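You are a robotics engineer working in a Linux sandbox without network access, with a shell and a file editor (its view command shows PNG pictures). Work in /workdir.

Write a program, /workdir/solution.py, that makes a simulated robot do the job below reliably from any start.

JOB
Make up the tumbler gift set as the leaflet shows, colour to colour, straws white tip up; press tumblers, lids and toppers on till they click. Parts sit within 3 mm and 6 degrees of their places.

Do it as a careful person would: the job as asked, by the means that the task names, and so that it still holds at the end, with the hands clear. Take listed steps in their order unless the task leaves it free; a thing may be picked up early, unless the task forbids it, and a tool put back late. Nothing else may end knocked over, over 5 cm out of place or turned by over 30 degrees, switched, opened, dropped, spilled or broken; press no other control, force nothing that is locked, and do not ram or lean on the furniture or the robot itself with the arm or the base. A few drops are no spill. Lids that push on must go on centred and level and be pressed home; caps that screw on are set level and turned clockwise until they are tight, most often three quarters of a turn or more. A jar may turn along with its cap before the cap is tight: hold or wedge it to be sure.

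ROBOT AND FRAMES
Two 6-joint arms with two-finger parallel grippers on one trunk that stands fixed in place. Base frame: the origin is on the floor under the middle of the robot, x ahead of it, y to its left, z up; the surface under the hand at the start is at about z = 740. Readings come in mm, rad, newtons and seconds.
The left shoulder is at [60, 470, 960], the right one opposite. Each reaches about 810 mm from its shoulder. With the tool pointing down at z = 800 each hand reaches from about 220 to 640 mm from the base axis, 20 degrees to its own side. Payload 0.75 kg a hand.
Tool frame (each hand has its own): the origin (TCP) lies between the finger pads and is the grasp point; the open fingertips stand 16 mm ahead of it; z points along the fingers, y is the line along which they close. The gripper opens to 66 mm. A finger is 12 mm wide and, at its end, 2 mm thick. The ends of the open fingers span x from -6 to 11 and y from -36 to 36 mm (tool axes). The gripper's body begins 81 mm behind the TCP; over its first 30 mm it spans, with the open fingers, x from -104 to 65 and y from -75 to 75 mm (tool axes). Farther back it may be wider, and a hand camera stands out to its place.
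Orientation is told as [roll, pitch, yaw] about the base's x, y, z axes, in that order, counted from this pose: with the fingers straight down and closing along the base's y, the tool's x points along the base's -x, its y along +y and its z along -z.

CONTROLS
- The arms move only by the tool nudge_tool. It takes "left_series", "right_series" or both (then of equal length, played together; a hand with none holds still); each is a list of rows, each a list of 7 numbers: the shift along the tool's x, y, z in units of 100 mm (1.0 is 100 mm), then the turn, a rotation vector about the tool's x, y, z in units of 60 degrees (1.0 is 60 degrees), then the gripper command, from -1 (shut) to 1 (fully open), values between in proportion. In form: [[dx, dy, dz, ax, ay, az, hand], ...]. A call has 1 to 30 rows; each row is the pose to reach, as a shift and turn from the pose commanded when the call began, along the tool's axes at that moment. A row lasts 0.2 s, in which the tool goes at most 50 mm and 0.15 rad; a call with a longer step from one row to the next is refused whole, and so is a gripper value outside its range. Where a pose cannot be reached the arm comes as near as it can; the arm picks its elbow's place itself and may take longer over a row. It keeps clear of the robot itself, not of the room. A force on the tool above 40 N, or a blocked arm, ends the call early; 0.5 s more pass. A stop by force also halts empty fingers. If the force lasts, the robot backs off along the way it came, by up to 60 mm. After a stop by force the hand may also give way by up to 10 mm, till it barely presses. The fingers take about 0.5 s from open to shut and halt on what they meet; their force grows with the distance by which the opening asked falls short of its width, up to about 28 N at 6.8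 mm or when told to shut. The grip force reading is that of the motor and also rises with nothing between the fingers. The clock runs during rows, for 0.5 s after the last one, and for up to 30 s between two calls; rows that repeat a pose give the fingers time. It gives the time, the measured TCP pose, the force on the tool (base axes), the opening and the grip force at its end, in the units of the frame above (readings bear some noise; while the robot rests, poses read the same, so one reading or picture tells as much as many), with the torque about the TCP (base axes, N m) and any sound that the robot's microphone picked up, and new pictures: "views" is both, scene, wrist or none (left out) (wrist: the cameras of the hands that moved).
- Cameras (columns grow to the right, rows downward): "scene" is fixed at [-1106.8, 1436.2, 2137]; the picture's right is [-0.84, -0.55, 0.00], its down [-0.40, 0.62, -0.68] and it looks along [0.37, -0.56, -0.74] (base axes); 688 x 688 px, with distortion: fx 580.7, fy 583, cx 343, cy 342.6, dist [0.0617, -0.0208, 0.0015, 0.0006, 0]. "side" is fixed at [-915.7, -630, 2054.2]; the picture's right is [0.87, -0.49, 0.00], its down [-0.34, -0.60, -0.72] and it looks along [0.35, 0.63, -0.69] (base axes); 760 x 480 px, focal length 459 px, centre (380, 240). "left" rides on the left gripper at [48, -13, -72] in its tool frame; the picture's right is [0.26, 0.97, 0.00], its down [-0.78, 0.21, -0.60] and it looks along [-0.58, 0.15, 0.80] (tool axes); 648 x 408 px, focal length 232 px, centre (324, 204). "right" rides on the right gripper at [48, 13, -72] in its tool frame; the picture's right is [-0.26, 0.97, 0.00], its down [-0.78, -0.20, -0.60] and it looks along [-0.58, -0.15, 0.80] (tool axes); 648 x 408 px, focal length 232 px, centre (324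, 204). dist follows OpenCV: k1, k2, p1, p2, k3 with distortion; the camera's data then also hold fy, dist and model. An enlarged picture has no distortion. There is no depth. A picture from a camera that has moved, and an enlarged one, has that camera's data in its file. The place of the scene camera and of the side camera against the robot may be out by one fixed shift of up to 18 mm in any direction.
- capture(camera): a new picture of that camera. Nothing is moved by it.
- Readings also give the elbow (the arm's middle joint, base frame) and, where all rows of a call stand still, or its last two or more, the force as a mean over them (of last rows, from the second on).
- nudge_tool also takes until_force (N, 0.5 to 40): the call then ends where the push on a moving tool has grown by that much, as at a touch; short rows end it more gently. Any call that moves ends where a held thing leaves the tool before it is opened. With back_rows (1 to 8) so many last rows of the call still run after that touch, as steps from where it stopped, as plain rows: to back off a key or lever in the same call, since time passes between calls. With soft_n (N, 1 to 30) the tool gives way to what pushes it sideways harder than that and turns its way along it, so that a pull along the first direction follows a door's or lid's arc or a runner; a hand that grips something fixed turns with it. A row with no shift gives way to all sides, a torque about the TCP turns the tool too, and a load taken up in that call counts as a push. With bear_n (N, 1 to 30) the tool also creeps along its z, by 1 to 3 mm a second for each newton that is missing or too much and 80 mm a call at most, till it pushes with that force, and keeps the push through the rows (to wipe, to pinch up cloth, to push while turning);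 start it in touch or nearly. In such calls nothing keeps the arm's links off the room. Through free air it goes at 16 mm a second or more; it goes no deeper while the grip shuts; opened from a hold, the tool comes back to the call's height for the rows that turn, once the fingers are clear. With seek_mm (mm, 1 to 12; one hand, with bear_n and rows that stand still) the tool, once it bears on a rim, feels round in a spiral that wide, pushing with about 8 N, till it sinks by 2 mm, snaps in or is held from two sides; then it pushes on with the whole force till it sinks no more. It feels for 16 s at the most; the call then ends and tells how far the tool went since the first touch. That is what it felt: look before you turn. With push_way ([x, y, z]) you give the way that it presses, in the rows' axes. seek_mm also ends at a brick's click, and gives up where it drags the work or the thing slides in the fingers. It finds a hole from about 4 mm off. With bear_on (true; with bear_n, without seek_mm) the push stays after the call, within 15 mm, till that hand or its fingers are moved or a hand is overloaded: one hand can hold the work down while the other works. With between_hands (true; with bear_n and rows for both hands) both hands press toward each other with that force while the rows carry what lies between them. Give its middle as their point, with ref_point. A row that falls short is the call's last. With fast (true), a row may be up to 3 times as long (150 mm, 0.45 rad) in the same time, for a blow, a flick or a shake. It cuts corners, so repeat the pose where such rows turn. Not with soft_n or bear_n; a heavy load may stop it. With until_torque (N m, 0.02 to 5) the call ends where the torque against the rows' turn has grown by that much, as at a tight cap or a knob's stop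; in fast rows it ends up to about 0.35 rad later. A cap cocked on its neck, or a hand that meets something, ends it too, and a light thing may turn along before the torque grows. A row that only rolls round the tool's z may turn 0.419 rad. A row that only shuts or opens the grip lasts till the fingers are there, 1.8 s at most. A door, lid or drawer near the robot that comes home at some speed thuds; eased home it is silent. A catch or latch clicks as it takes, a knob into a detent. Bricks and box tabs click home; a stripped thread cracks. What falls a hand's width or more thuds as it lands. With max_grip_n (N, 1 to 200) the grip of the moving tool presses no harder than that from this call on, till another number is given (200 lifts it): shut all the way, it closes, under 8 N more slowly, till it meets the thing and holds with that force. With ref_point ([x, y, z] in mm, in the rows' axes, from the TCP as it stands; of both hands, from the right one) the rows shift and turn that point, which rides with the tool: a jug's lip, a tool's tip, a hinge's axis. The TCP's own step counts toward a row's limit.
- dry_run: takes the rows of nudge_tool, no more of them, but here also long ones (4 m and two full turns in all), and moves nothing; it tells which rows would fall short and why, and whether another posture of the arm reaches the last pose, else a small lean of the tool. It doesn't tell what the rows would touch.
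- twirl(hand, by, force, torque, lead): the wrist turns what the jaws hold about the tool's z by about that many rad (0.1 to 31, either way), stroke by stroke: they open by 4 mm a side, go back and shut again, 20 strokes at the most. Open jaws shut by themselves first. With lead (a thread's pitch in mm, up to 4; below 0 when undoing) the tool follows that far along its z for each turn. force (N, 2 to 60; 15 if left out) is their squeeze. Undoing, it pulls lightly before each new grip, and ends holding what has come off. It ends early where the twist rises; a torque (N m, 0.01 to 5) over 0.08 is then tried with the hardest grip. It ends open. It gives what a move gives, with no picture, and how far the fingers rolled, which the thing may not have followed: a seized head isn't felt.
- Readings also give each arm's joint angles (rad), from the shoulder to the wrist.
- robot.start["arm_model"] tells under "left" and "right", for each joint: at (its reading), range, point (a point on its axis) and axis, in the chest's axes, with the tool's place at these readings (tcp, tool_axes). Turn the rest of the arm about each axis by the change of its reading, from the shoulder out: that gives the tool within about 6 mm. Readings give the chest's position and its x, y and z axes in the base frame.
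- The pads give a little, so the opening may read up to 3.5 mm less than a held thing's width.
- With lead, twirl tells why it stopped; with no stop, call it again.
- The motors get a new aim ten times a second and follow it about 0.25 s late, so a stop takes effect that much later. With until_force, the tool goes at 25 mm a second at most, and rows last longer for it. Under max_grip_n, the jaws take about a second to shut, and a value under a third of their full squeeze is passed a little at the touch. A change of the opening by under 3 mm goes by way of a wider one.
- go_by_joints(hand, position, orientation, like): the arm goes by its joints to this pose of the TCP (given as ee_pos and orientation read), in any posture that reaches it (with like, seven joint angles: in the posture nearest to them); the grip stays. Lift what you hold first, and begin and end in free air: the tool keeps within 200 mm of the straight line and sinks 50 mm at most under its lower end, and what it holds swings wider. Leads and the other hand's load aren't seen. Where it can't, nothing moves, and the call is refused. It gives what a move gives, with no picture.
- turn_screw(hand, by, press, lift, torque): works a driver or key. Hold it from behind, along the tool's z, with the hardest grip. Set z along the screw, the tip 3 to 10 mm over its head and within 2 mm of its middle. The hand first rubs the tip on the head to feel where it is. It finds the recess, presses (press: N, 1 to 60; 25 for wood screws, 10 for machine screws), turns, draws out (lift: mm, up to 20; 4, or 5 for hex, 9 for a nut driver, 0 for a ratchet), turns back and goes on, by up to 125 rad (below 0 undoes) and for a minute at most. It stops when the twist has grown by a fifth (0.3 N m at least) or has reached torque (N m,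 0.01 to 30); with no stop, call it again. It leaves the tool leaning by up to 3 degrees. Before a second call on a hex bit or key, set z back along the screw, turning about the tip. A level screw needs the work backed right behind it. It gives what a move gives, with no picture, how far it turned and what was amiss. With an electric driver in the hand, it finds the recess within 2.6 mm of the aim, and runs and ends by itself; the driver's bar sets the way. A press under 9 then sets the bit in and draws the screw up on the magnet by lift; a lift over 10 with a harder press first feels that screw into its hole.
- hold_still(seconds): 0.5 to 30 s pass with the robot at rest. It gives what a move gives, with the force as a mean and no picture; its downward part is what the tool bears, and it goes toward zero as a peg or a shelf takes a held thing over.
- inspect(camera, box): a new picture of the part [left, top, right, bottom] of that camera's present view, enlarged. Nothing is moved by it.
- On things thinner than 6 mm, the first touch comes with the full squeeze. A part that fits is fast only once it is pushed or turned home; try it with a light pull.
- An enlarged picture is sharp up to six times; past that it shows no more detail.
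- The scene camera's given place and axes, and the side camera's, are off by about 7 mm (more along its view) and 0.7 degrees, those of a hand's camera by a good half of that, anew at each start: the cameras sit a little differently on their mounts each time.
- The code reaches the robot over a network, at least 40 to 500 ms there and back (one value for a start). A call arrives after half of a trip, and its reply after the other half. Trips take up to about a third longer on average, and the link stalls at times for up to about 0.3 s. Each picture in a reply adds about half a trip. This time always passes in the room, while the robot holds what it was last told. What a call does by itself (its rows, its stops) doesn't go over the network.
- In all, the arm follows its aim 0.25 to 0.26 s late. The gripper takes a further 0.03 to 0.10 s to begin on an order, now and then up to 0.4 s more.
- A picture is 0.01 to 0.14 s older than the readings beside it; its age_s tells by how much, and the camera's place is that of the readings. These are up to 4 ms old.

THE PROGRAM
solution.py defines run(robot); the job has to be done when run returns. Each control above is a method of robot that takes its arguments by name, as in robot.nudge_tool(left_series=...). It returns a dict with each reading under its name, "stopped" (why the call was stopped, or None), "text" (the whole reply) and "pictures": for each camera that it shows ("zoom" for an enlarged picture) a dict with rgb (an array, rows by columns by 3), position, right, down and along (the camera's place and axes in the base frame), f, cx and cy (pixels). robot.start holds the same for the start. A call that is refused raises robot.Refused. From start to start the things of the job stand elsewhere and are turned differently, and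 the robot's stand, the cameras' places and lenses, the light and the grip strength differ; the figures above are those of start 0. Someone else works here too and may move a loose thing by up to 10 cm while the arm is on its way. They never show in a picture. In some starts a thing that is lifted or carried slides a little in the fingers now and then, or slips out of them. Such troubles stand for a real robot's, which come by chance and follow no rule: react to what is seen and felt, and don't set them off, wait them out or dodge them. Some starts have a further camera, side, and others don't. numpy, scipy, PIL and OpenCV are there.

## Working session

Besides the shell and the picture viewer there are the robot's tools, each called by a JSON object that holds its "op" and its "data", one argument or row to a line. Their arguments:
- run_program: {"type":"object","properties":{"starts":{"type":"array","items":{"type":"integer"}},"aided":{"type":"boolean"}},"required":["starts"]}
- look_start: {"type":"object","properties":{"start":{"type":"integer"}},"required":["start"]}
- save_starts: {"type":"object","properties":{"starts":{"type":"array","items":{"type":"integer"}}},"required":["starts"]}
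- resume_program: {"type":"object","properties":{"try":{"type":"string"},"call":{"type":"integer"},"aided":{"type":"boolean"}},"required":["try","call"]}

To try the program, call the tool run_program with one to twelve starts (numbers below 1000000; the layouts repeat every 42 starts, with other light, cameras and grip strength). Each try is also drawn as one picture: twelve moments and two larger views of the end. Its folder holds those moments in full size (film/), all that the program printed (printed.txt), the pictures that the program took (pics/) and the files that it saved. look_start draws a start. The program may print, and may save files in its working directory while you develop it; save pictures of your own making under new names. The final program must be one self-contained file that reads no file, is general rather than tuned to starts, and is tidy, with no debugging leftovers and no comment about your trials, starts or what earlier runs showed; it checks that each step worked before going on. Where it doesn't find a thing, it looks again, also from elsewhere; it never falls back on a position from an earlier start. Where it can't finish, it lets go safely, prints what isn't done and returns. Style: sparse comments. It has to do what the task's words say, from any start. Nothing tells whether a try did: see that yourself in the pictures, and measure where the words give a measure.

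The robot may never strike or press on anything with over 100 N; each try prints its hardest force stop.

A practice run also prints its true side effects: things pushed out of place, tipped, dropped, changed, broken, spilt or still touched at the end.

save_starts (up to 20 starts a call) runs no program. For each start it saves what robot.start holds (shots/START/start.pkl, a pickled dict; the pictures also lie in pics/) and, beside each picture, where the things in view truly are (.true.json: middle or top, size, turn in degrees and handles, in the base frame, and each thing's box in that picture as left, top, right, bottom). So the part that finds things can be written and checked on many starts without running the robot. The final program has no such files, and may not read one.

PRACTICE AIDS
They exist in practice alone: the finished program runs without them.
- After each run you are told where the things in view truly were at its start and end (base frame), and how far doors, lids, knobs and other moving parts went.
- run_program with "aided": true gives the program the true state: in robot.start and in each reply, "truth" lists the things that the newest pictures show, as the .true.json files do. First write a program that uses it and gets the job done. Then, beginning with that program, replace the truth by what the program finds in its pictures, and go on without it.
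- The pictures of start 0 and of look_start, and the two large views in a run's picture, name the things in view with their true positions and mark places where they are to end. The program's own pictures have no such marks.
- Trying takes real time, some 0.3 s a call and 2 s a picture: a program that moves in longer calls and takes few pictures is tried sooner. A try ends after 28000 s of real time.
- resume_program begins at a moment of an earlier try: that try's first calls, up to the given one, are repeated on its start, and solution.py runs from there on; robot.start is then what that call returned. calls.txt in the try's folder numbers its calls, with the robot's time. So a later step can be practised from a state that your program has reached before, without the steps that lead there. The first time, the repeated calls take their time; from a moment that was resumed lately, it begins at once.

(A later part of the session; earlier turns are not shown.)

```bash
cd /workdir; cat dev/src/4_motion.py
```

```text
# ---------------------------------------------------------------- moving the soft arms

# A joint rests anywhere in a band about its command: it sags under load and sticks by friction.
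GIVE = np.array([23.0, 2.8, 2.8, 18.0, 8.0, 18.0]) / 1000
STICK = np.array([3.8, 5.0, 6.0, 2.5, 3.0, 3.0]) / 1000
STICK_PER_LOAD = np.array([0.0, 1.2, 0.0, 0.0, 0.0, 0.0]) / 1000
STIFFNESS = np.array([43.0, 265.0, 227.0, 10.0, 37.0, 10.0])
OPEN = 66.0


class Mishap(Exception):
    """A step did not work; the job takes stock and tries again."""


class Arm:
    def __init__(self, name, start):
        self.name, self.side = name, -1 if name == 'left' else 1
        self.balance = white_balance(start['pictures'][name]['rgb'])
        self.read(start)
        self.command = self.q.copy()
        self.in_step = False
        self.jaws = OPEN
        self.payload = 0.0
        self.trim = np.zeros((2, 6))
        self.body = block_points(self.side)

    def read(self, reply):
        coarse = np.array(reply[self.name + '_joint angles'], float)[[0, 1, 3, 4, 5, 6]]
        R = Rotation.from_euler('xyz', reply[self.name + '_orientation']).as_matrix() @ DOWN
        fine = inverse(self.side, np.array(reply[self.name + '_ee_pos'], float), R)
        self.q = fine if abs(fine - coarse).max() < 0.02 else coarse
        self.gap = float(reply[self.name + '_finger_gap'])

    def aim_for(self, q, way):
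        """The command that brings the joints to q when they go the given way (0: at rest)."""
        load = gravity(self.side, q, self.payload)
        half = STICK + STICK_PER_LOAD * abs(load) + (self.trim[1] - self.trim[0]) / 2
        return q - GIVE * load + self.trim.mean(0) + way * np.maximum(half, 0.001)

    def learn(self, q, way):
        miss = np.clip(q - self.q, -0.012, 0.012)
        self.trim += miss * np.where(way == np.array([[-1], [1]]), 0.65, 0.15) * (way != 0)
        self.trim = np.clip(self.trim, -0.03, 0.03)


def eased(count):
    return (1 - np.cos(np.linspace(0, np.pi, count + 1)[1:])) / 2


def strides(side, path, reach, turn):
    """The length of each step of a joint path, as a share of the allowed shift or turn."""
    chain = forward(side, path)
    turns = norm(rotvec(np.swapaxes(chain.R[:-1], 1, 2) @ chain.R[1:]))
    return np.max([norm(np.diff(chain.p, axis=0)) / reach, turns / turn,
                   abs(np.diff(path, axis=0)).max(1) / (1.2 * turn)], 0)


def swept(side, a, b, reach=40.0):
    """Rows from a to b by the joints, starting and ending gently."""
    length = strides(side, np.linspace(a, b, 9), reach, 0.135).max() * 8
    count = int(length) + 3
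    pace = np.minimum(np.minimum(np.arange(count) + 1, count - np.arange(count) - 0.5) / 2.5, 1)
    return a + np.outer(np.cumsum(pace) / pace.sum(), b - a)


class Driver:
    """Plays joint paths through the robot's Cartesian rows."""

    def __init__(self, robot):
        self.robot = robot
        self.arms = [Arm(name, robot.start) for name in ('left', 'right')]
        self.clicked = False

    def call(self, control, **arguments):
        try:
            reply = getattr(self.robot, control)(**arguments)
        except self.robot.Refused as refusal:
            raise Mishap(f'{control} was refused: {refusal}')
        if 'left_ee_pos' in reply:
            for arm in self.arms:
                arm.read(reply)
        self.clicked |= 'click' in reply['text'].lower()
        return reply

    def play(self, arm, commands):
        path = np.vstack([arm.command, commands])
        parts = np.ceil(strides(arm.side, path, 47.0, 0.143) + 1e-6).astype(int)
        path = np.vstack([np.linspace(a, b, n + 1)[1:] for a, b, n in zip(path, path[1:], parts)])
        for chunk in np.array_split(path, (len(path) + 29) // 30):
            start, chain = forward(arm.side, arm.command), forward(arm.side, chunk)
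            rows = np.c_[(chain.p - start.p) @ start.R / 100, rotvec(start.R.T @ chain.R) / (60 * DEG),
                         np.full(len(chunk), arm.jaws / 33 - 1)]
            reply = self.call('nudge_tool', **{arm.name + '_series': rows.tolist()})
            arm.command = chunk[-1]
            if reply['stopped'] or 'out of reach' in reply['text']:
                arm.command, arm.in_step = arm.q.copy(), False
                raise Mishap(f'the {arm.name} arm was stopped: {reply["stopped"] or "out of reach"}')

    def follow(self, arm, path, free=True):
        """Bring the readings along a joint path, leading each joint by its friction."""
        steps = np.diff(np.vstack([arm.q, path]), axis=0)
        way = np.sign(steps) * (abs(steps).sum(0) > 0.0004) * (abs(steps) > 1e-6)
        commands = arm.aim_for(path, way)
        before = arm.q  #D
        self.play(arm, np.vstack([commands, commands[-1], arm.aim_for(path[-1], 0)]))
        DBG.servo(arm, before, path, way, commands, free)  #D
        if free:
            arm.learn(path[-1], way[-1])

    def jump(self, arm, q):
        """An absolute move, which also tells for certain what the arm is commanded to."""
        command = arm.aim_for(q, 0)
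        chain = forward(arm.side, command)
        reply = self.call('go_by_joints', hand=arm.name, position=chain.p.tolist(),
                          orientation=Rotation.from_matrix(chain.R @ DOWN).as_euler('xyz').tolist(),
                          like=np.insert(command, 2, 0).tolist())
        arm.in_step = not reply['stopped']
        arm.command = command if arm.in_step else arm.q.copy()

    def grip(self, arm, jaws, rows=3):
        arm.jaws = float(np.clip(jaws, 0, OPEN))
        self.play(arm, np.tile(arm.command, (rows, 1)))

    def push(self, arm, point, force):
        """Bear on something with this force at a point of the hand, then let the force go."""
        q = arm.q.copy()
        torque = levers(arm.side, forward(arm.side, q), point) @ force / 1000
        lead = arm.aim_for(q, np.tanh(torque / STIFFNESS / 0.004))
        shares = np.r_[0.2, 0.4, 0.6, 0.8, 1, 1, 1]
        self.play(arm, lead + np.outer(shares, torque / STIFFNESS))
        DBG.note('  pushed', arm.q - q, DBG.force(arm))  #D
        self.play(arm, np.linspace(arm.command, arm.aim_for(q, 0), 4)[1:])


# ---------------------------------------------------------------- keeping clear

# An upright box with rounded corners; a cylinder has no half sizes.
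Block = namedtuple('Block', 'x y top radius yaw half_x half_y', defaults=(0.0, 0.0, 0.0))


def distances(points, blocks):
    """Distance of each point from the nearest block."""
    nearest = np.full(points.shape[:-1], np.inf)
    low, high = points.reshape(-1, 3).min(0), points.reshape(-1, 3).max(0)
    for b in blocks:
        size = b.radius + np.hypot(b.half_x, b.half_y) + 70
        if low[2] > b.top + 70 or (low[:2] - size > b[:2]).any() or (high[:2] + size < b[:2]).any():
            continue
        local = abs((points[..., :2] - b[:2]) @ spin(2, b.yaw)[:2, :2])
        aside = norm(np.maximum(local - [b.half_x, b.half_y], 0)) - b.radius
        nearest = np.minimum(nearest, np.maximum(aside, points[..., 2] - b.top))
    return nearest


def placed(chain, points):
    return chain.p[..., None, :] + points @ np.swapaxes(chain.R, -1, -2)


def link_points(chain):
    """Centres of balls, 38 mm in radius, that cover the forearm."""
    shares = np.linspace(0, 1, 8)[:, None]
    return chain.wrist[..., None, :] * (1 - shares) + chain.elbow[..., None, :] * shares
```

```bash
cd /workdir; cat dev/src/5_job.py
```

```text
# ---------------------------------------------------------------- the job

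# grip: height of the grasp on the part; width: what the jaws meet; berth: their opening around it;
# entry: how far the part goes into what takes it; aim: how well it must be centred over that.
Handling = namedtuple('Handling', 'onto seat entry grip width berth aim press mass')
HANDLING = {
    'boot': Handling('stand', 22, 8, 19, 60, 66, 1.0, 0, 0.03),
    'tumbler': Handling('boot', 3, 23, 110, 53, 66, 0.8, 16, 0.15),
    'lid': Handling('tumbler', 122.5, 7.5, 14, 54, 66, 0.8, 16, 0.02),
    'straw': Handling('lid', -118, 136, 152, 8, 30, 0.8, 0, 0.0),
    'topper': Handling('straw', 155, 10, 17.5, 23, 44, 0.7, 10, 0.0),
}
YAWS = np.arange(-180, 180, 10) * DEG
TILTS = np.arange(-70, 70.1, 10) * DEG
CRUISE = 1030.0

Grasp = namedtuple('Grasp', 'arm tilt yaw')


class Job:
    def __init__(self, robot):
        self.robot = robot
        self.driver = Driver(robot)
        self.arms = self.driver.arms
        self.world = World(self.arms)
        self.parts = {(kind, colour): self.world.add(kind, colour) for kind in HANDLING for colour in COLOURS}
        self.stand = None
        self.rims = []
        self.parked = set()

    # -- what stands where

    def held(self, arm):
        return next((thing for thing in self.world.things if thing.holder is arm), None)

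    def base_of(self, thing):
        return self.stand if thing.kind == 'boot' else self.parts[HANDLING[thing.kind].onto, thing.colour]

    def seat(self, thing):
        """Where the middle of the part's underside belongs."""
        base = self.base_of(thing)
        p, R = self.world.pose(base)
        x = next(piece.x for piece in base.pieces if base is not self.stand or piece.paint == thing.colour)
        mouth = HANDLING[thing.kind].seat + HANDLING[thing.kind].entry
        return p + R @ [x, 0, mouth] - UP * HANDLING[thing.kind].entry

    def blocks(self, ignore=()):
        found = list(self.rims)
        for thing in self.world.known():
            if thing.holder or thing in ignore:
                continue
            p, R = self.world.pose(thing)
            if thing.kind == 'stand':
                found.append(Block(*p[:2], p[2] + 22, 0, np.arctan2(R[1, 0], R[0, 0]), 130, 61))
                found += [Block(*(p + R[:, 0] * ring.x)[:2], p[2] + ring.top, ring.radius) for ring in thing.pieces]
            else:
                lean = R[:, 2] * thing.height / 2
                top = p[2] + max(2 * lean[2], 0) + thing.radius * norm(R[:2, 2])
                found.append(Block(*(p + lean)[:2], top, thing.radius, np.arctan2(lean[1], lean[0]), norm(lean[:2])))
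        return found

    def room(self, arm, chain, gap, ignore=()):
        """Clearance of the fingers, and of the rest of the hand and forearm, at these poses."""
        fingers, body = placed(chain, finger_points(gap)), placed(chain, arm.body)
        links, blocks = link_points(chain), self.blocks()
        rest = np.minimum(np.minimum(distances(body, blocks), body[..., 2] - TRAY_FLOOR).min(-1),
                          distances(links, blocks).min(-1) - 38)
        if self.stand:
            back = np.maximum(self.world.pose(self.stand)[0][0] + 105, chain.p[..., 0] + 30)
            rest = np.minimum(rest, (back[..., None] + 0.3 * (body[..., 2] - TABLE) - body[..., 0]).min(-1))
        return distances(fingers, self.blocks(ignore)).min(-1), rest

    # -- seeing

    def picture(self, arm, subjects=()):
        """A picture from the arm's camera, enlarged about the given points."""
        world = self.world
        world.drift(arm, arm.q)
        p, R = world.camera(arm, arm.q)
        whole = self.robot.start['pictures'][arm.name]
        size = np.array(whole['rgb'].shape[1::-1])
        d = (np.reshape(subjects, (-1, 3)) - p) @ R
        if len(d) and d[:, 2].min() > 20:
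            uv = np.clip([whole['cx'], whole['cy']] + whole['f'] * d[:, :2] / d[:, 2:], 0, size)
            share = max((np.ptp(uv, axis=0) + 24).max() / size[0], (np.ptp(uv[:, 1]) + 24) / size[1],
                        whole['f'] / d[:, 2].mean() / 4, 0.2)
            if share < 0.85:
                half = share * size / 2
                middle = np.clip((uv.min(0) + uv.max(0)) / 2, half, size - half)
                box = np.r_[middle - half, middle + half].round().astype(int).tolist()
                return world.view(arm, self.driver.call('inspect', camera=arm.name, box=box)['pictures']['zoom'])
        return world.view(arm, self.driver.call('capture', camera=arm.name)['pictures'][arm.name])

    def look(self, arm, things, subjects=(), others=3):
        """Fit the given things, and a few of their neighbours, to a new picture."""
        world = self.world
        view = self.picture(arm, subjects)
        DBG.look(self, view, things)  #D
        fits = {thing: world.fit(view, thing) for thing in things}
        near = [thing for thing in world.known() if thing not in fits and thing.kind in ('stand', 'boot', 'lid', 'tumbler')
                and not thing.holder and norm(world.pose(thing)[0] - view.p) < 400]
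        for thing in sorted(near, key=lambda thing: norm(world.pose(thing)[0] - view.p)):
            others -= others > 0 and matches(world.fit(view, thing))
        DBG.looked(self, view, fits)  #D
        return fits

    def span(self, thing, low, high, margin=6.0):
        """Corners of a box around a part between two heights."""
        reach = thing.radius + margin
        return [self.world.point(thing, z) + [x, y, 0] for z in (low, high) for x, y in
                ((reach, 0), (-reach, 0), (0, reach), (0, -reach))]

    # -- moving

    def grip_pose(self, arm):
        p, R = self.world.tool(arm)
        return p + R @ GRIP, R

    def reading_for(self, arm, point, R):
        q = self.world.joints(arm, point - R @ GRIP, R)
        if not np.isfinite(q).all():
            raise Mishap(f'the {arm.name} hand cannot reach there')
        return q

    def line(self, arm, points, R, step=10.0, free=True):
        """Move the grasp point along straight lines through the given points."""
        start, axes = self.grip_pose(arm)
        path = []
        for point in np.reshape(points, (-1, 3)):
            turn = rotvec(R @ axes.T)
            shares = eased(int(max(1.5 * norm(point - start) / step, 1.5 * norm(turn) / 0.06)) + 2)
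            path.append(self.reading_for(arm, start + np.outer(shares, point - start),
                                         rotation(np.outer(shares, turn)) @ axes))
            start, axes = point, R
        self.driver.follow(arm, np.vstack(path), free)

    def raised(self, arm, q, height):
        """The pose q at another height, drawn in towards the shoulder as far as need be."""
        chain = forward(arm.side, q)
        inward = unit((shoulder(arm.side) - chain.p) * [1, 1, 0])
        points = chain.p + UP * max(height - chain.p[2], 0) + np.outer(np.arange(0, 200, 10), inward)
        options = inverse(arm.side, points, chain.R)
        options = options[within_limits(options) & (options[:, 2] > 0.4)]
        return options[0] if len(options) and height > chain.p[2] else q

    def path_room(self, arm, path):
        chain = self.world.chain(arm, path)
        room = np.minimum(*self.room(arm, chain, max(arm.gap, arm.jaws)))
        thing = self.held(arm)
        if thing:
            p, R = self.world.local(thing)
            around = spin(2, np.arange(12) * np.pi / 6)[..., 0] * thing.radius
            points = placed(chain, p + np.vstack([around + z * UP for z in np.arange(0, thing.height, 20)]) @ R.T)
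            room = np.minimum(room, np.minimum(distances(points, self.blocks()), points[..., 2] - TRAY_FLOOR).min(-1))
        return np.minimum(room, 60)

    def travel(self, arm, q):
        """Go to the readings q by the lowest way that keeps clear of everything."""
        self.parked.discard(arm)
        if not arm.in_step:
            self.driver.jump(arm, self.raised(arm, arm.q, forward(arm.side, arm.q).p[2] + 5))
        ends = self.path_room(arm, np.array([arm.q, q]))
        heights = forward(arm.side, np.array([arm.q, q])).p[:, 2]
        best = -np.inf, None
        for height in np.r_[0, np.arange(heights.min() + 25, max(1130, heights.max() + 60), 25)]:
            stops = [arm.q, self.raised(arm, arm.q, height), self.raised(arm, q, height), q]
            legs = [(a, b) for a, b in zip(stops, stops[1:]) if abs(a - b).max() > 0]
            dense = np.vstack([swept(arm.side, a, b, 16.0) for a, b in legs])
            points = forward(arm.side, dense).p
            wanted = np.minimum(22, np.min([end - 3 + 0.12 * norm((points - at)[:, :2])
                                            for end, at in zip(ends, points[[0, -1]])], 0))
            spare = (self.path_room(arm, dense) - wanted).min()
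            if spare > best[0] + 1:
                best = spare, legs
            if spare >= -1:
                break
        DBG.note(f'  travel {arm.name} h{height:.0f} spare {best[0]:.0f} ends', ends)  #D
        if best[0] < -18:
            raise Mishap('no clear way for the arm')
        self.driver.follow(arm, np.vstack([swept(arm.side, a, b) for a, b in best[1]]))

    def park(self, arm):
        if arm not in self.parked:
            self.travel(arm, self.reading_for(arm, np.array([350, -490.0 * arm.side, CRUISE + 20]), attitude(0, 0)))
            self.parked.add(arm)

    def other(self, arm):
        return self.arms[arm is self.arms[0]]

    def vantage(self, arm, point, height, turn=0.0, back=110.0):
        """Go to where the camera looks down on a point from `back` mm before it, or as near as can be."""
        heading = np.arctan2(*(point - shoulder(arm.side))[1::-1])
        for extra, share in itertools.product(np.arange(0, 500, 20), (1, 0.5, 0)):
            yaw = heading + turn * share
            R = attitude(yaw, np.arctan2(back + extra, height + 70 - point[2]) - 14 * DEG)
            eye = np.r_[point[:2], height + 70] - (back + extra) * spin(2, yaw)[:, 0]
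            q = self.world.joints(arm, eye - R @ camera_mount(arm.side)[0], R)
            if within_limits(q) and q[2] > 0.55 and self.path_room(arm, q[None])[0] > 25:
                self.park(self.other(arm))
                self.travel(arm, q)
                return True
        return False

    # -- choosing how to take hold

    def awkwardness(self, arm, point, gap, lifts, ignore):
        """Cost of each tilt and yaw of the hand for working at a point; inf where it cannot."""
        R = attitude(YAWS, TILTS[:, None])
        cost = np.zeros(R.shape[:2])
        for lift in lifts:
            q = self.world.joints(arm, point + lift * UP - R @ GRIP, R)
            cost[~(within_limits(q) & (q[..., 2] > 0.42))] = np.inf
            fit = np.isfinite(cost)
            if not fit.any():
                break
            q = q[fit]
            fingers, rest = self.room(arm, self.world.chain(arm, q), gap, ignore)
            strain = (4 * ramp(q[:, 2], 0.8, 0.42) ** 2 + 4 * ramp(q[:, 4], 0.6, 0.24) ** 2
                      + 0.5 * q[:, 3] ** 2 + 0.35 * q[:, 5] ** 2)
            tight = 8 * ramp(fingers, 10, 1) ** 2 + 10 * ramp(rest, 22, 4) ** 2
            cost[fit] = np.where((fingers > 1) & (rest > 4), np.maximum(cost[fit], strain + tight), np.inf)
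        return cost

    def lean_cost(self, thing):
        tilt = TILTS / DEG
        if thing.kind == 'straw':
            return np.where(tilt > 21, np.inf, np.where(tilt < 0, 1.0 + abs(tilt + 50) / 25, abs(tilt - 10) / 10))
        return np.where(tilt > 51, np.inf, ((tilt - 10) / 22) ** 2)

    def pick_costs(self, arm, thing, foot=None):
        handling = HANDLING[thing.kind]
        point = self.world.point(thing, handling.grip) if foot is None else foot + UP * handling.grip
        return self.awkwardness(arm, point, handling.berth, (0, 50), (thing,))

    def place_costs(self, arm, thing, foot):
        handling = HANDLING[thing.kind]
        ignore = (thing,) if thing.kind == 'boot' else (thing, self.base_of(thing))
        return self.awkwardness(arm, foot + UP * handling.grip, min(handling.width + 10, OPEN),
                                (0, handling.entry + 28), ignore)

    def best_leg(self, arm, thing, picks, places):
        total = picks.min(1) + places.min(1) + self.lean_cost(thing)
        i = total.argmin()
        return total[i], Grasp(arm, TILTS[i], YAWS[picks[i].argmin()])

    # -- taking and setting

    def servo(self, arm, goal, tolerance, tries=3):
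        """Correct the hand until the readings put the grasp point at the goal."""
        for _ in range(tries):
            point, R = goal()
            miss = self.grip_pose(arm)[0] - point
            DBG.note('  servo', miss)  #D
            if norm(miss * [1, 1, 0.5]) < tolerance:
                break
            self.line(arm, point, R)

    def pick(self, grasp, thing):
        world, arm, handling = self.world, grasp.arm, HANDLING[thing.kind]
        R = attitude(grasp.yaw, grasp.tilt)
        above = thing.height - handling.grip + 9

        def goal(lift):
            return world.point(thing, handling.grip) + lift * UP, R

        def sight():
            subjects = self.span(thing, max(0, thing.height - 60), thing.height, 14)
            if not matches(self.look(arm, [thing], subjects)[thing]):
                raise Mishap(f'the {thing} is not where it was')

        self.park(self.other(arm))
        arm.jaws = handling.berth
        self.travel(arm, self.reading_for(arm, *goal(above + 25)))
        world.loosen(thing, [2.5, 2.5, 0.3, 0.5, 0.5, 0])
        sight()
        self.line(arm, *goal(above))
        self.servo(arm, lambda: goal(above), (handling.berth - handling.width) / 5)
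        self.line(arm, *goal(0), step=7)
        world.loosen(thing, [0.7, 0.7, 0.1, 0.2, 0.2, 0])
        sight()
        self.servo(arm, lambda: goal(0), 1.6, 2)
        self.driver.grip(arm, 0, 5)
        DBG.note('  gap', arm.gap, DBG.force(arm))  #D
        if not -5 < arm.gap - handling.width < 3:
            raise Mishap(f'the jaws missed the {thing}')
        self.attach(arm, thing)
        self.line(arm, *[self.grip_pose(arm)[0] + UP * (48 if thing.kind == 'straw' else 28), R], free=False)

    def attach(self, arm, thing):
        world, handling = self.world, HANDLING[thing.kind]
        at, axes = world.tool(arm)
        point, R = axes.T @ (world.point(thing, handling.grip) - at), axes.T @ world.pose(thing)[1]
        R = swing(R[:, 2], unit(R[:, 2] * [1, 0, 1])) @ R
        world.put(thing, point * [1, 0, 1] - R[:, 2] * handling.grip, R, [1.2, 0.5, 1.2, 1.2, 2.5, 1.2], arm, handling.grip)
        thing.seated = False
        arm.payload = handling.mass

    def over(self, arm, thing, foot, R):
        """The grasp point and tool axes that stand the held part upright on `foot`."""
        p, axes = self.world.local(thing)
        R = swing(R @ axes[:, 2], UP) @ R
        return foot + R @ (GRIP - p), R

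    def check_hold(self, arm, thing):
        if arm.gap < HANDLING[thing.kind].width - 5:
            raise Mishap(f'the {thing} has slipped out')

    def insert(self, grasp, thing):
        world, arm, handling, base = self.world, grasp.arm, HANDLING[thing.kind], self.base_of(thing)
        costs = self.place_costs(arm, thing, self.seat(thing))[abs(TILTS - grasp.tilt).argmin()]
        R = attitude(YAWS[costs.argmin()], grasp.tilt)

        def goal(lift):
            return self.over(arm, thing, self.seat(thing) + UP * (handling.entry + lift), R)

        def sight():
            self.check_hold(arm, thing)
            mouth, reach = self.seat(thing) + UP * handling.entry, max(thing.radius, base.radius) + 8
            subjects = self.span(thing, 0, thing.height if thing.kind != 'straw' else 40)
            subjects += [mouth + [x, y, 0] for x, y in ((reach, 0), (-reach, 0), (0, reach), (0, -reach))]
            return self.look(arm, [thing, base], subjects)

        self.look(arm, [thing])
        self.travel(arm, self.reading_for(arm, *goal(26)))
        world.loosen(thing, [1.0, 0.2, 1.0, 0.4, 1.5, 0.4], handling.grip)
        world.loosen(base, [0.8, 0.8, 0.1, 0.1, 0.1, 0.3])
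        sight()
        self.line(arm, *goal(9), step=7)
        sight()
        self.line(arm, *goal(3), step=5)
        self.servo(arm, lambda: goal(3), handling.aim, 4)
        DBG.state(self, thing, 'above')  #D
        self.driver.clicked = False
        point, axes = goal(-handling.entry - 1.5)
        self.line(arm, [goal(-min(6, handling.entry))[0], point], axes, step=5 if handling.entry < 50 else 12, free=False)
        DBG.state(self, thing, 'down')  #D
        if handling.press:
            self.driver.push(arm, forward(arm.side, arm.q).p, -handling.press * UP)
            DBG.state(self, thing, 'pressed')  #D
        self.release(arm, thing, self.seat(thing))
        thing.seated = True
        self.look(arm, [thing, base])
        DBG.state(self, thing, 'left')  #D

    def release(self, arm, thing, foot):
        handling = HANDLING[thing.kind]
        self.driver.grip(arm, handling.width + 12)
        self.world.put(thing, foot, np.eye(3), [1.2, 1.2, 1.0, 0.7, 0.7, 0])
        arm.payload = 0.0
        point, R = self.grip_pose(arm)
        self.line(arm, point + UP * (thing.height - handling.grip + 30), R)

    def install(self, thing):
        legs = [self.best_leg(arm, thing, self.pick_costs(arm, thing), self.place_costs(arm, thing, self.seat(thing)))
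                for arm in self.arms]
        cost, grasp = min(legs, key=lambda leg: leg[0])
        DBG.note(f'{thing}: {grasp.arm.name} cost {cost:.1f} tilt {grasp.tilt / DEG:.0f} yaw {grasp.yaw / DEG:.0f}')  #D
        if np.isfinite(cost):
            self.pick(grasp, thing)
            self.insert(grasp, thing)

    def survey(self):
        world, (left, right) = self.world, self.arms
        for arm in self.arms:
            world.find_mount(world.view(arm, self.robot.start['pictures'][arm.name]))
            self.driver.jump(arm, self.raised(arm, arm.q, CRUISE))
        DBG.truth(self)  #D
        centre = world.pose(self.stand)[0]
        for arm in self.arms:
            for x, y, turn, back in ((centre[0], 0, 25, 130), (centre[0], 0, -25, 130), (640, 200, -10, 130),
                                     (640, 420, 0, 130), (400, 430, -20, 90), (400, 210, 20, 90)):
                if self.vantage(arm, np.array([x, centre[1] - arm.side * y, TABLE]), CRUISE, turn * DEG * arm.side, back):
                    self.look(arm, [self.stand], others=6)
```

```bash
cd /workdir; cat dev/dbg.py dev/m1.py dev/lib.py dev/fake.py dev/s1.py dev/mont.py; cat lay.py
```

```text
import pickle, time, copy, os
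np.set_printoptions(linewidth=200,suppress=True,precision=1)
class Debug:
    def __init__(s): s.looks=[]; s.servos=[]; s.log=[]; s.T={}; s.t0=time.time(); s.out=open('notes.txt','w') if os.environ.get('OFFLINE') is None else None
    def note(s,*a):
        a=[x*1000 if isinstance(x,np.ndarray) and x.shape==(6,) else x for x in a]
        print(f'[{len(s.log)}]',*a,file=s.out,flush=True)
    def force(s,arm): return 'F',np.array(s.last[arm.name+'_wrist_force']).tolist(),s.last[arm.name+'_gripper_force']
    def servo(s,arm,before,path,way,commands,free):
        s.servos.append(dict(n=len(s.log),side=arm.side,before=before,path=path,way=way,cmd=commands,q=arm.q,trim=arm.trim.copy(),free=free,payload=arm.payload,F=s.last[arm.name+'_wrist_force'],tq=s.last[arm.name+'_torque']))
    def look(s,job,view,things):
        im,free=view.image,view.free; view.image=view.free=None; t=view.tints; view.tints={}
        s.looks.append((len(s.log),pickle.dumps(pack(job.world,view,things)))); view.image,view.free,view.tints=im,free,t
    def looked(s,job,view,fits):
        s.note('  look',f'f{view.f:.0f}',' | '.join(f'{t} {f.seen} {f.share:.2f} {f.surprise:.0f}'+('' if matches(f) else ' !!') for t,f in fits.items()))
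    def name(s,t): return 'gift stand' if t.kind=='stand' else t.colour+' '+{'tumbler':'skinny tumbler','lid':'straw lid','topper':'straw topper'}.get(t.kind,t.kind)
    def truth(s,job):
        w=job.world; job.stand=w.add('stand',COLOURS)
        for t in list(w.things):
            a=s.T[s.name(t)]; p=np.r_[a['centre'][:2],a['foot_top_z'][0]]; R=spin(2,a['yaw']*DEG)
            if t.kind=='stand': w.put(t,p+6*R[:,1],R,[1,1,.1,.05,.05,1])
            else: w.put(t,p,R,[3,3,1,1,1,0])
            if t.kind=='straw': w.put(w.add('socket',t.colour),p,np.eye(3),[0]*6)
    def state(s,job,thing,tag):
        w=job.world; msg=''
        if s.aided:
            job.driver.call('capture',camera=(thing.holder or s.arm).name); a=s.T.get(s.name(thing)); b=s.T.get(s.name(job.base_of(thing)))
            msg=f"TRUE {a['centre']} z{a['foot_top_z']} tilt {a['tilt']} base {b['centre']} z{b['foot_top_z']} t{b['tilt']}"
        s.arm=thing.holder or s.arm
        s.note(' ',tag,'est off',w.pose(thing)[0]-job.seat(thing),'lean',w.pose(thing)[1][:2,2]/DEG,'click' if job.driver.clicked else '',s.force(s.arm),s.arm.gap,msg)
    def save(s):
        pickle.dump(dict(looks=s.looks,servos=s.servos,log=s.log),open('log.pkl','wb')); print('calls',len(s.log),'wall',round(time.time()-s.t0),'sim',s.last['time_s'])
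def pack(w,view,things):
    ix=lambda a:None if a is None else w.arms.index(a)
    return dict(x=w.x,P=w.P,arms=[dict(name=a.name,side=a.side,q=a.q,gap=a.gap,balance=a.balance) for a in w.arms],arm=ix(view.arm),
        things=[(t.kind,t.colour,t.slot.start,t.p,t.R,ix(t.holder),t.seated) for t in w.things],want=[w.things.index(t) for t in things])
DBG=Debug()
class Spy:
    def __init__(s,robot):
        s.r=robot; s.start=robot.start; s.Refused=robot.Refused; DBG.aided='truth' in robot.start; s.seen(robot.start)
    def seen(s,o):
        if 'left_ee_pos' in o: DBG.last=o
        for t in o.get('truth') or []: DBG.T[t['name']]=t
    def __getattr__(s,name):
        def f(**k):
            t=time.time(); o=getattr(s.r,name)(**k); s.seen(o); d=dict(o); d['wall']=time.time()-t
            d['pictures']={c:{a:b for a,b in p.items() if a!='rgb'} for c,p in o.get('pictures',{}).items()}; DBG.log.append((name,k,d))
            odd=[l for l in o['text'].split('\n') if not l.startswith(('left','right','chest','inspect','nudge_tool time','go_by_joints time','capture','time_s'))]
            if odd or o['stopped']: DBG.note('   TEXT',o['stopped'],odd)
            return o
        return f
def run(robot):
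    import traceback
    job=Job(Spy(robot))
    try:
        job.survey()
        for kind in HANDLING:
            for colour in ('teal','purple'):
                if kind=='boot' or job.base_of(job.parts[kind,colour]).seated: job.install(job.parts[kind,colour])
    except Exception: traceback.print_exc(); DBG.note(traceback.format_exc())
    finally: DBG.save()
import glob,pickle,sys,json,os,time
for _f in sorted(glob.glob('/workdir/dev/src/*.py')): exec(compile(open(_f).read(),_f,'exec'))
np.set_printoptions(linewidth=200,suppress=True,precision=2)
def truth(s):
    d={}
    for f in glob.glob(f'/workdir/shots/{s}/pics/*.true.json'):
        for t in json.load(open(f))['things']: d[t['name']]=t
    return d
def tname(t): return 'gift stand' if t.kind=='stand' else t.colour+' '+{'tumbler':'skinny tumbler','lid':'straw lid','topper':'straw topper'}.get(t.kind,t.kind)
def tpose(t,T):
    a=T[tname(t)]; p=np.r_[a['centre'][:2],a['foot_top_z'][0]]; R=spin(2,a['yaw']*DEG)
    if t.kind=='stand': p=p+6*R[:,1]
    return p,R
def draw(w,v,things=None,k=1.5):
    im=cv2.resize(np.clip(v.image,0,255).astype(np.uint8),None,fx=k,fy=k,interpolation=cv2.INTER_CUBIC); w.aim(v)
    for t in (things or w.known()):
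        for paint,X,N in (w.outlines(v,t) if t else w.finger_outlines(v)):
            uv=v.project(X); n=unit((N@v.R)[:,:2]); sc=v.f/np.median(v.depth(X)); d,ok=v.edges(uv,n,paint,t and t.colour,2*max(1,sc/2.5))
            for a,b,g in zip(uv,d,ok):
                c=(0,255,0) if g and abs(b)<max(.9,.3*sc) else (255,255,0) if g else (255,0,0)
                cv2.circle(im,tuple(np.round(((a+.5)*k-.5)*8).astype(int)),8,c,-1,cv2.LINE_AA,3)
    m=cv2.resize(v.free,None,fx=k,fy=k)>.5
    cv2.drawContours(im,cv2.findContours(m.astype(np.uint8),cv2.RETR_LIST,cv2.CHAIN_APPROX_NONE)[0],-1,(0,120,255),1)
    return im[::-1,::-1,::-1].copy()
def sheet(ims,cols=2,out='/workdir/pics/m.png'):
    ims=ims+[np.zeros_like(ims[0])]*(-len(ims)%cols)
    cv2.imwrite(out,np.vstack([np.hstack(ims[i:i+cols]) for i in range(0,len(ims),cols)]))
import os; os.environ["OFFLINE"]="1"
exec(open("/workdir/dev/lib.py").read())
exec(open('/workdir/dev/dbg.py').read())
class Fake:
    class Refused(Exception): pass
    def __init__(s,n):
        s.start=pickle.load(open(f'/workdir/shots/{n}/start.pkl','rb')); s.start['truth']=list(truth(n).values()); s.t=0; s.n=0
        s.q={h:np.array(s.start[h+'_joint angles'])[[0,1,3,4,5,6]] for h in('left','right')}; s.gap={'left':66,'right':66}; s.width=0
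    def reply(s):
        o=dict(stopped=None,text='click',time_s=s.t,pictures={}); s.n+=1
        for h,sd in(('left',-1),('right',1)):
            q=s.q[h]+GIVE*gravity(sd,s.q[h]); c=forward(sd,q)
            o.update({h+'_ee_pos':c.p,h+'_orientation':Rotation.from_matrix(c.R@DOWN).as_euler('xyz'),h+'_joint angles':np.insert(q,2,0),h+'_finger_gap':s.gap[h],h+'_wrist_force':[0,0,0],h+'_torque':[0,0,0],h+'_gripper_force':0})
        return o
    def nudge_tool(s,**k):
        for h,sd in(('left',-1),('right',1)):
            if h+'_series' in k:
                r=np.array(k[h+'_series']); assert len(r)<=30 and np.isfinite(r).all(); c=forward(sd,s.q[h]); z=np.vstack([np.zeros(7),r])
                assert norm(np.diff(z[:,:3],axis=0)).max()<=.5; Rs=rotation(z[:,3:6]*60*DEG); assert norm(rotvec(np.swapaxes(Rs[:-1],1,2)@Rs[1:])).max()<=.15
                q=inverse(sd,c.p+r[:,:3]@c.R.T*100,c.R@Rs[1:]); assert np.isfinite(q).all()
                if q[:,4].min()<.15 or q[:,1].max()>1.22 or abs(q[:,[3,5]]).max()>3.05: print('LIMIT',q.min(0),q.max(0))
                s.q[h]=q[-1]; s.t+=.2*len(r)+.5; g=33*(r[-1,6]+1); s.gap[h]=g if g>1 else s.width
        return s.reply()
    def go_by_joints(s,hand,position,orientation,like): s.q[hand]=np.array(like)[[0,1,3,4,5,6]]; return s.reply()
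STICK[:]=0; STICK_PER_LOAD[:]=0
def blind(job,f):
    def look(arm,things,subjects=(),others=3):
        f.n+=1
        if things and things[0].kind in HANDLING and (not things[0].holder or things[0].holder is not arm): f.width=HANDLING[things[0].kind].width
        return {t:Fit(50,1,0) for t in things}
    job.look=look; DBG.state=lambda *a:None
if __name__=='__main__':
    n=int(sys.argv[1]); f=Fake(n); job=Job(Spy(f)); blind(job,f); job.survey()
    for kind in HANDLING:
        for c in COLOURS: job.install(job.parts[kind,c])
    print(f.n,f.t,time.time()-DBG.t0)
exec(open('/workdir/dev/lib.py').read())
D=pickle.load(open(f'/workdir/runs/{sys.argv[1]}/log.pkl','rb'))
for nm in('nudge_tool','inspect','capture','go_by_joints'):
    w=[(o['wall'],len(next((v for kk,v in k.items() if 'series' in kk),[]))) for n,k,o in D['log'] if n==nm]; w=np.array(w); print(nm,len(w),w[:,0].sum(),w[:,0].mean(),np.polyfit(w[:,1],w[:,0],1) if nm=='nudge_tool' else '',w[:,1].sum())
np.set_printoptions(precision=1)
for s in D['servos']:
    if not s['free']: continue
    d=s['path'][-1]-s['before']; c=forward(s['side'],s['path'][-1]); c2=forward(s['side'],s['q'])
    if len(s['path'])<12: print(s['n'],s['side'],len(s['path']),'move',1000*d,'err',1000*(s['q']-s['path'][-1]),'mm',c2.p-c.p,'u',1000*(s['cmd'][-1]-s['q']))
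import sys
from PIL import Image, ImageDraw
def mont(files,out,cols=2,rot=True,scale=1.):
    ims=[]
    for f in files:
        m=Image.open(f).convert('RGB')
        if rot and m.size==(648,408): m=m.rotate(180)
        if scale!=1: m=m.resize((int(m.width*scale),int(m.height*scale)),Image.LANCZOS)
        ImageDraw.Draw(m).text((3,3),f.split('/')[-1],fill=(255,255,0)); ims.append(m)
    w=max(m.width for m in ims);h=max(m.height for m in ims)
    W=Image.new('RGB',(w*cols,h*((len(ims)+cols-1)//cols)))
    for i,m in enumerate(ims): W.paste(m,((i%cols)*w,(i//cols)*h))
    W.save(out)
if __name__=='__main__':
    mont(sys.argv[3:],'/workdir/pics/m.png',int(sys.argv[1]),scale=float(sys.argv[2]))
import json,glob,sys,pickle
import numpy as np
def truth(s):
    d={}
    for f in glob.glob(f'shots/{s}/pics/*.true.json'):
        for t in json.load(open(f))['things']: d[t['name']]=t
    return d
if __name__=='__main__':
  for s in range(30):
    d=truth(s)
    st=pickle.load(open(f'shots/{s}/start.pkl','rb'))
    print('==',s,len(d),st['left_ee_pos'],st['right_ee_pos'], st['chest position'], st['arm_model']['left']['point'][1])
    print('  '.join(f"{n.replace('skinny ','').replace('straw lid','lid').replace('straw topper','top')}:{int(t['centre'][0])},{int(t['centre'][1])},{int(t['foot_top_z'][0])}"+(f" yaw{t['yaw']}" if 'stand' in n else '')+(f" TILT{t['tilt']}" if t['tilt'] else '') for n,t in sorted(d.items(),key=lambda a:a[0].split()[::-1])))
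```

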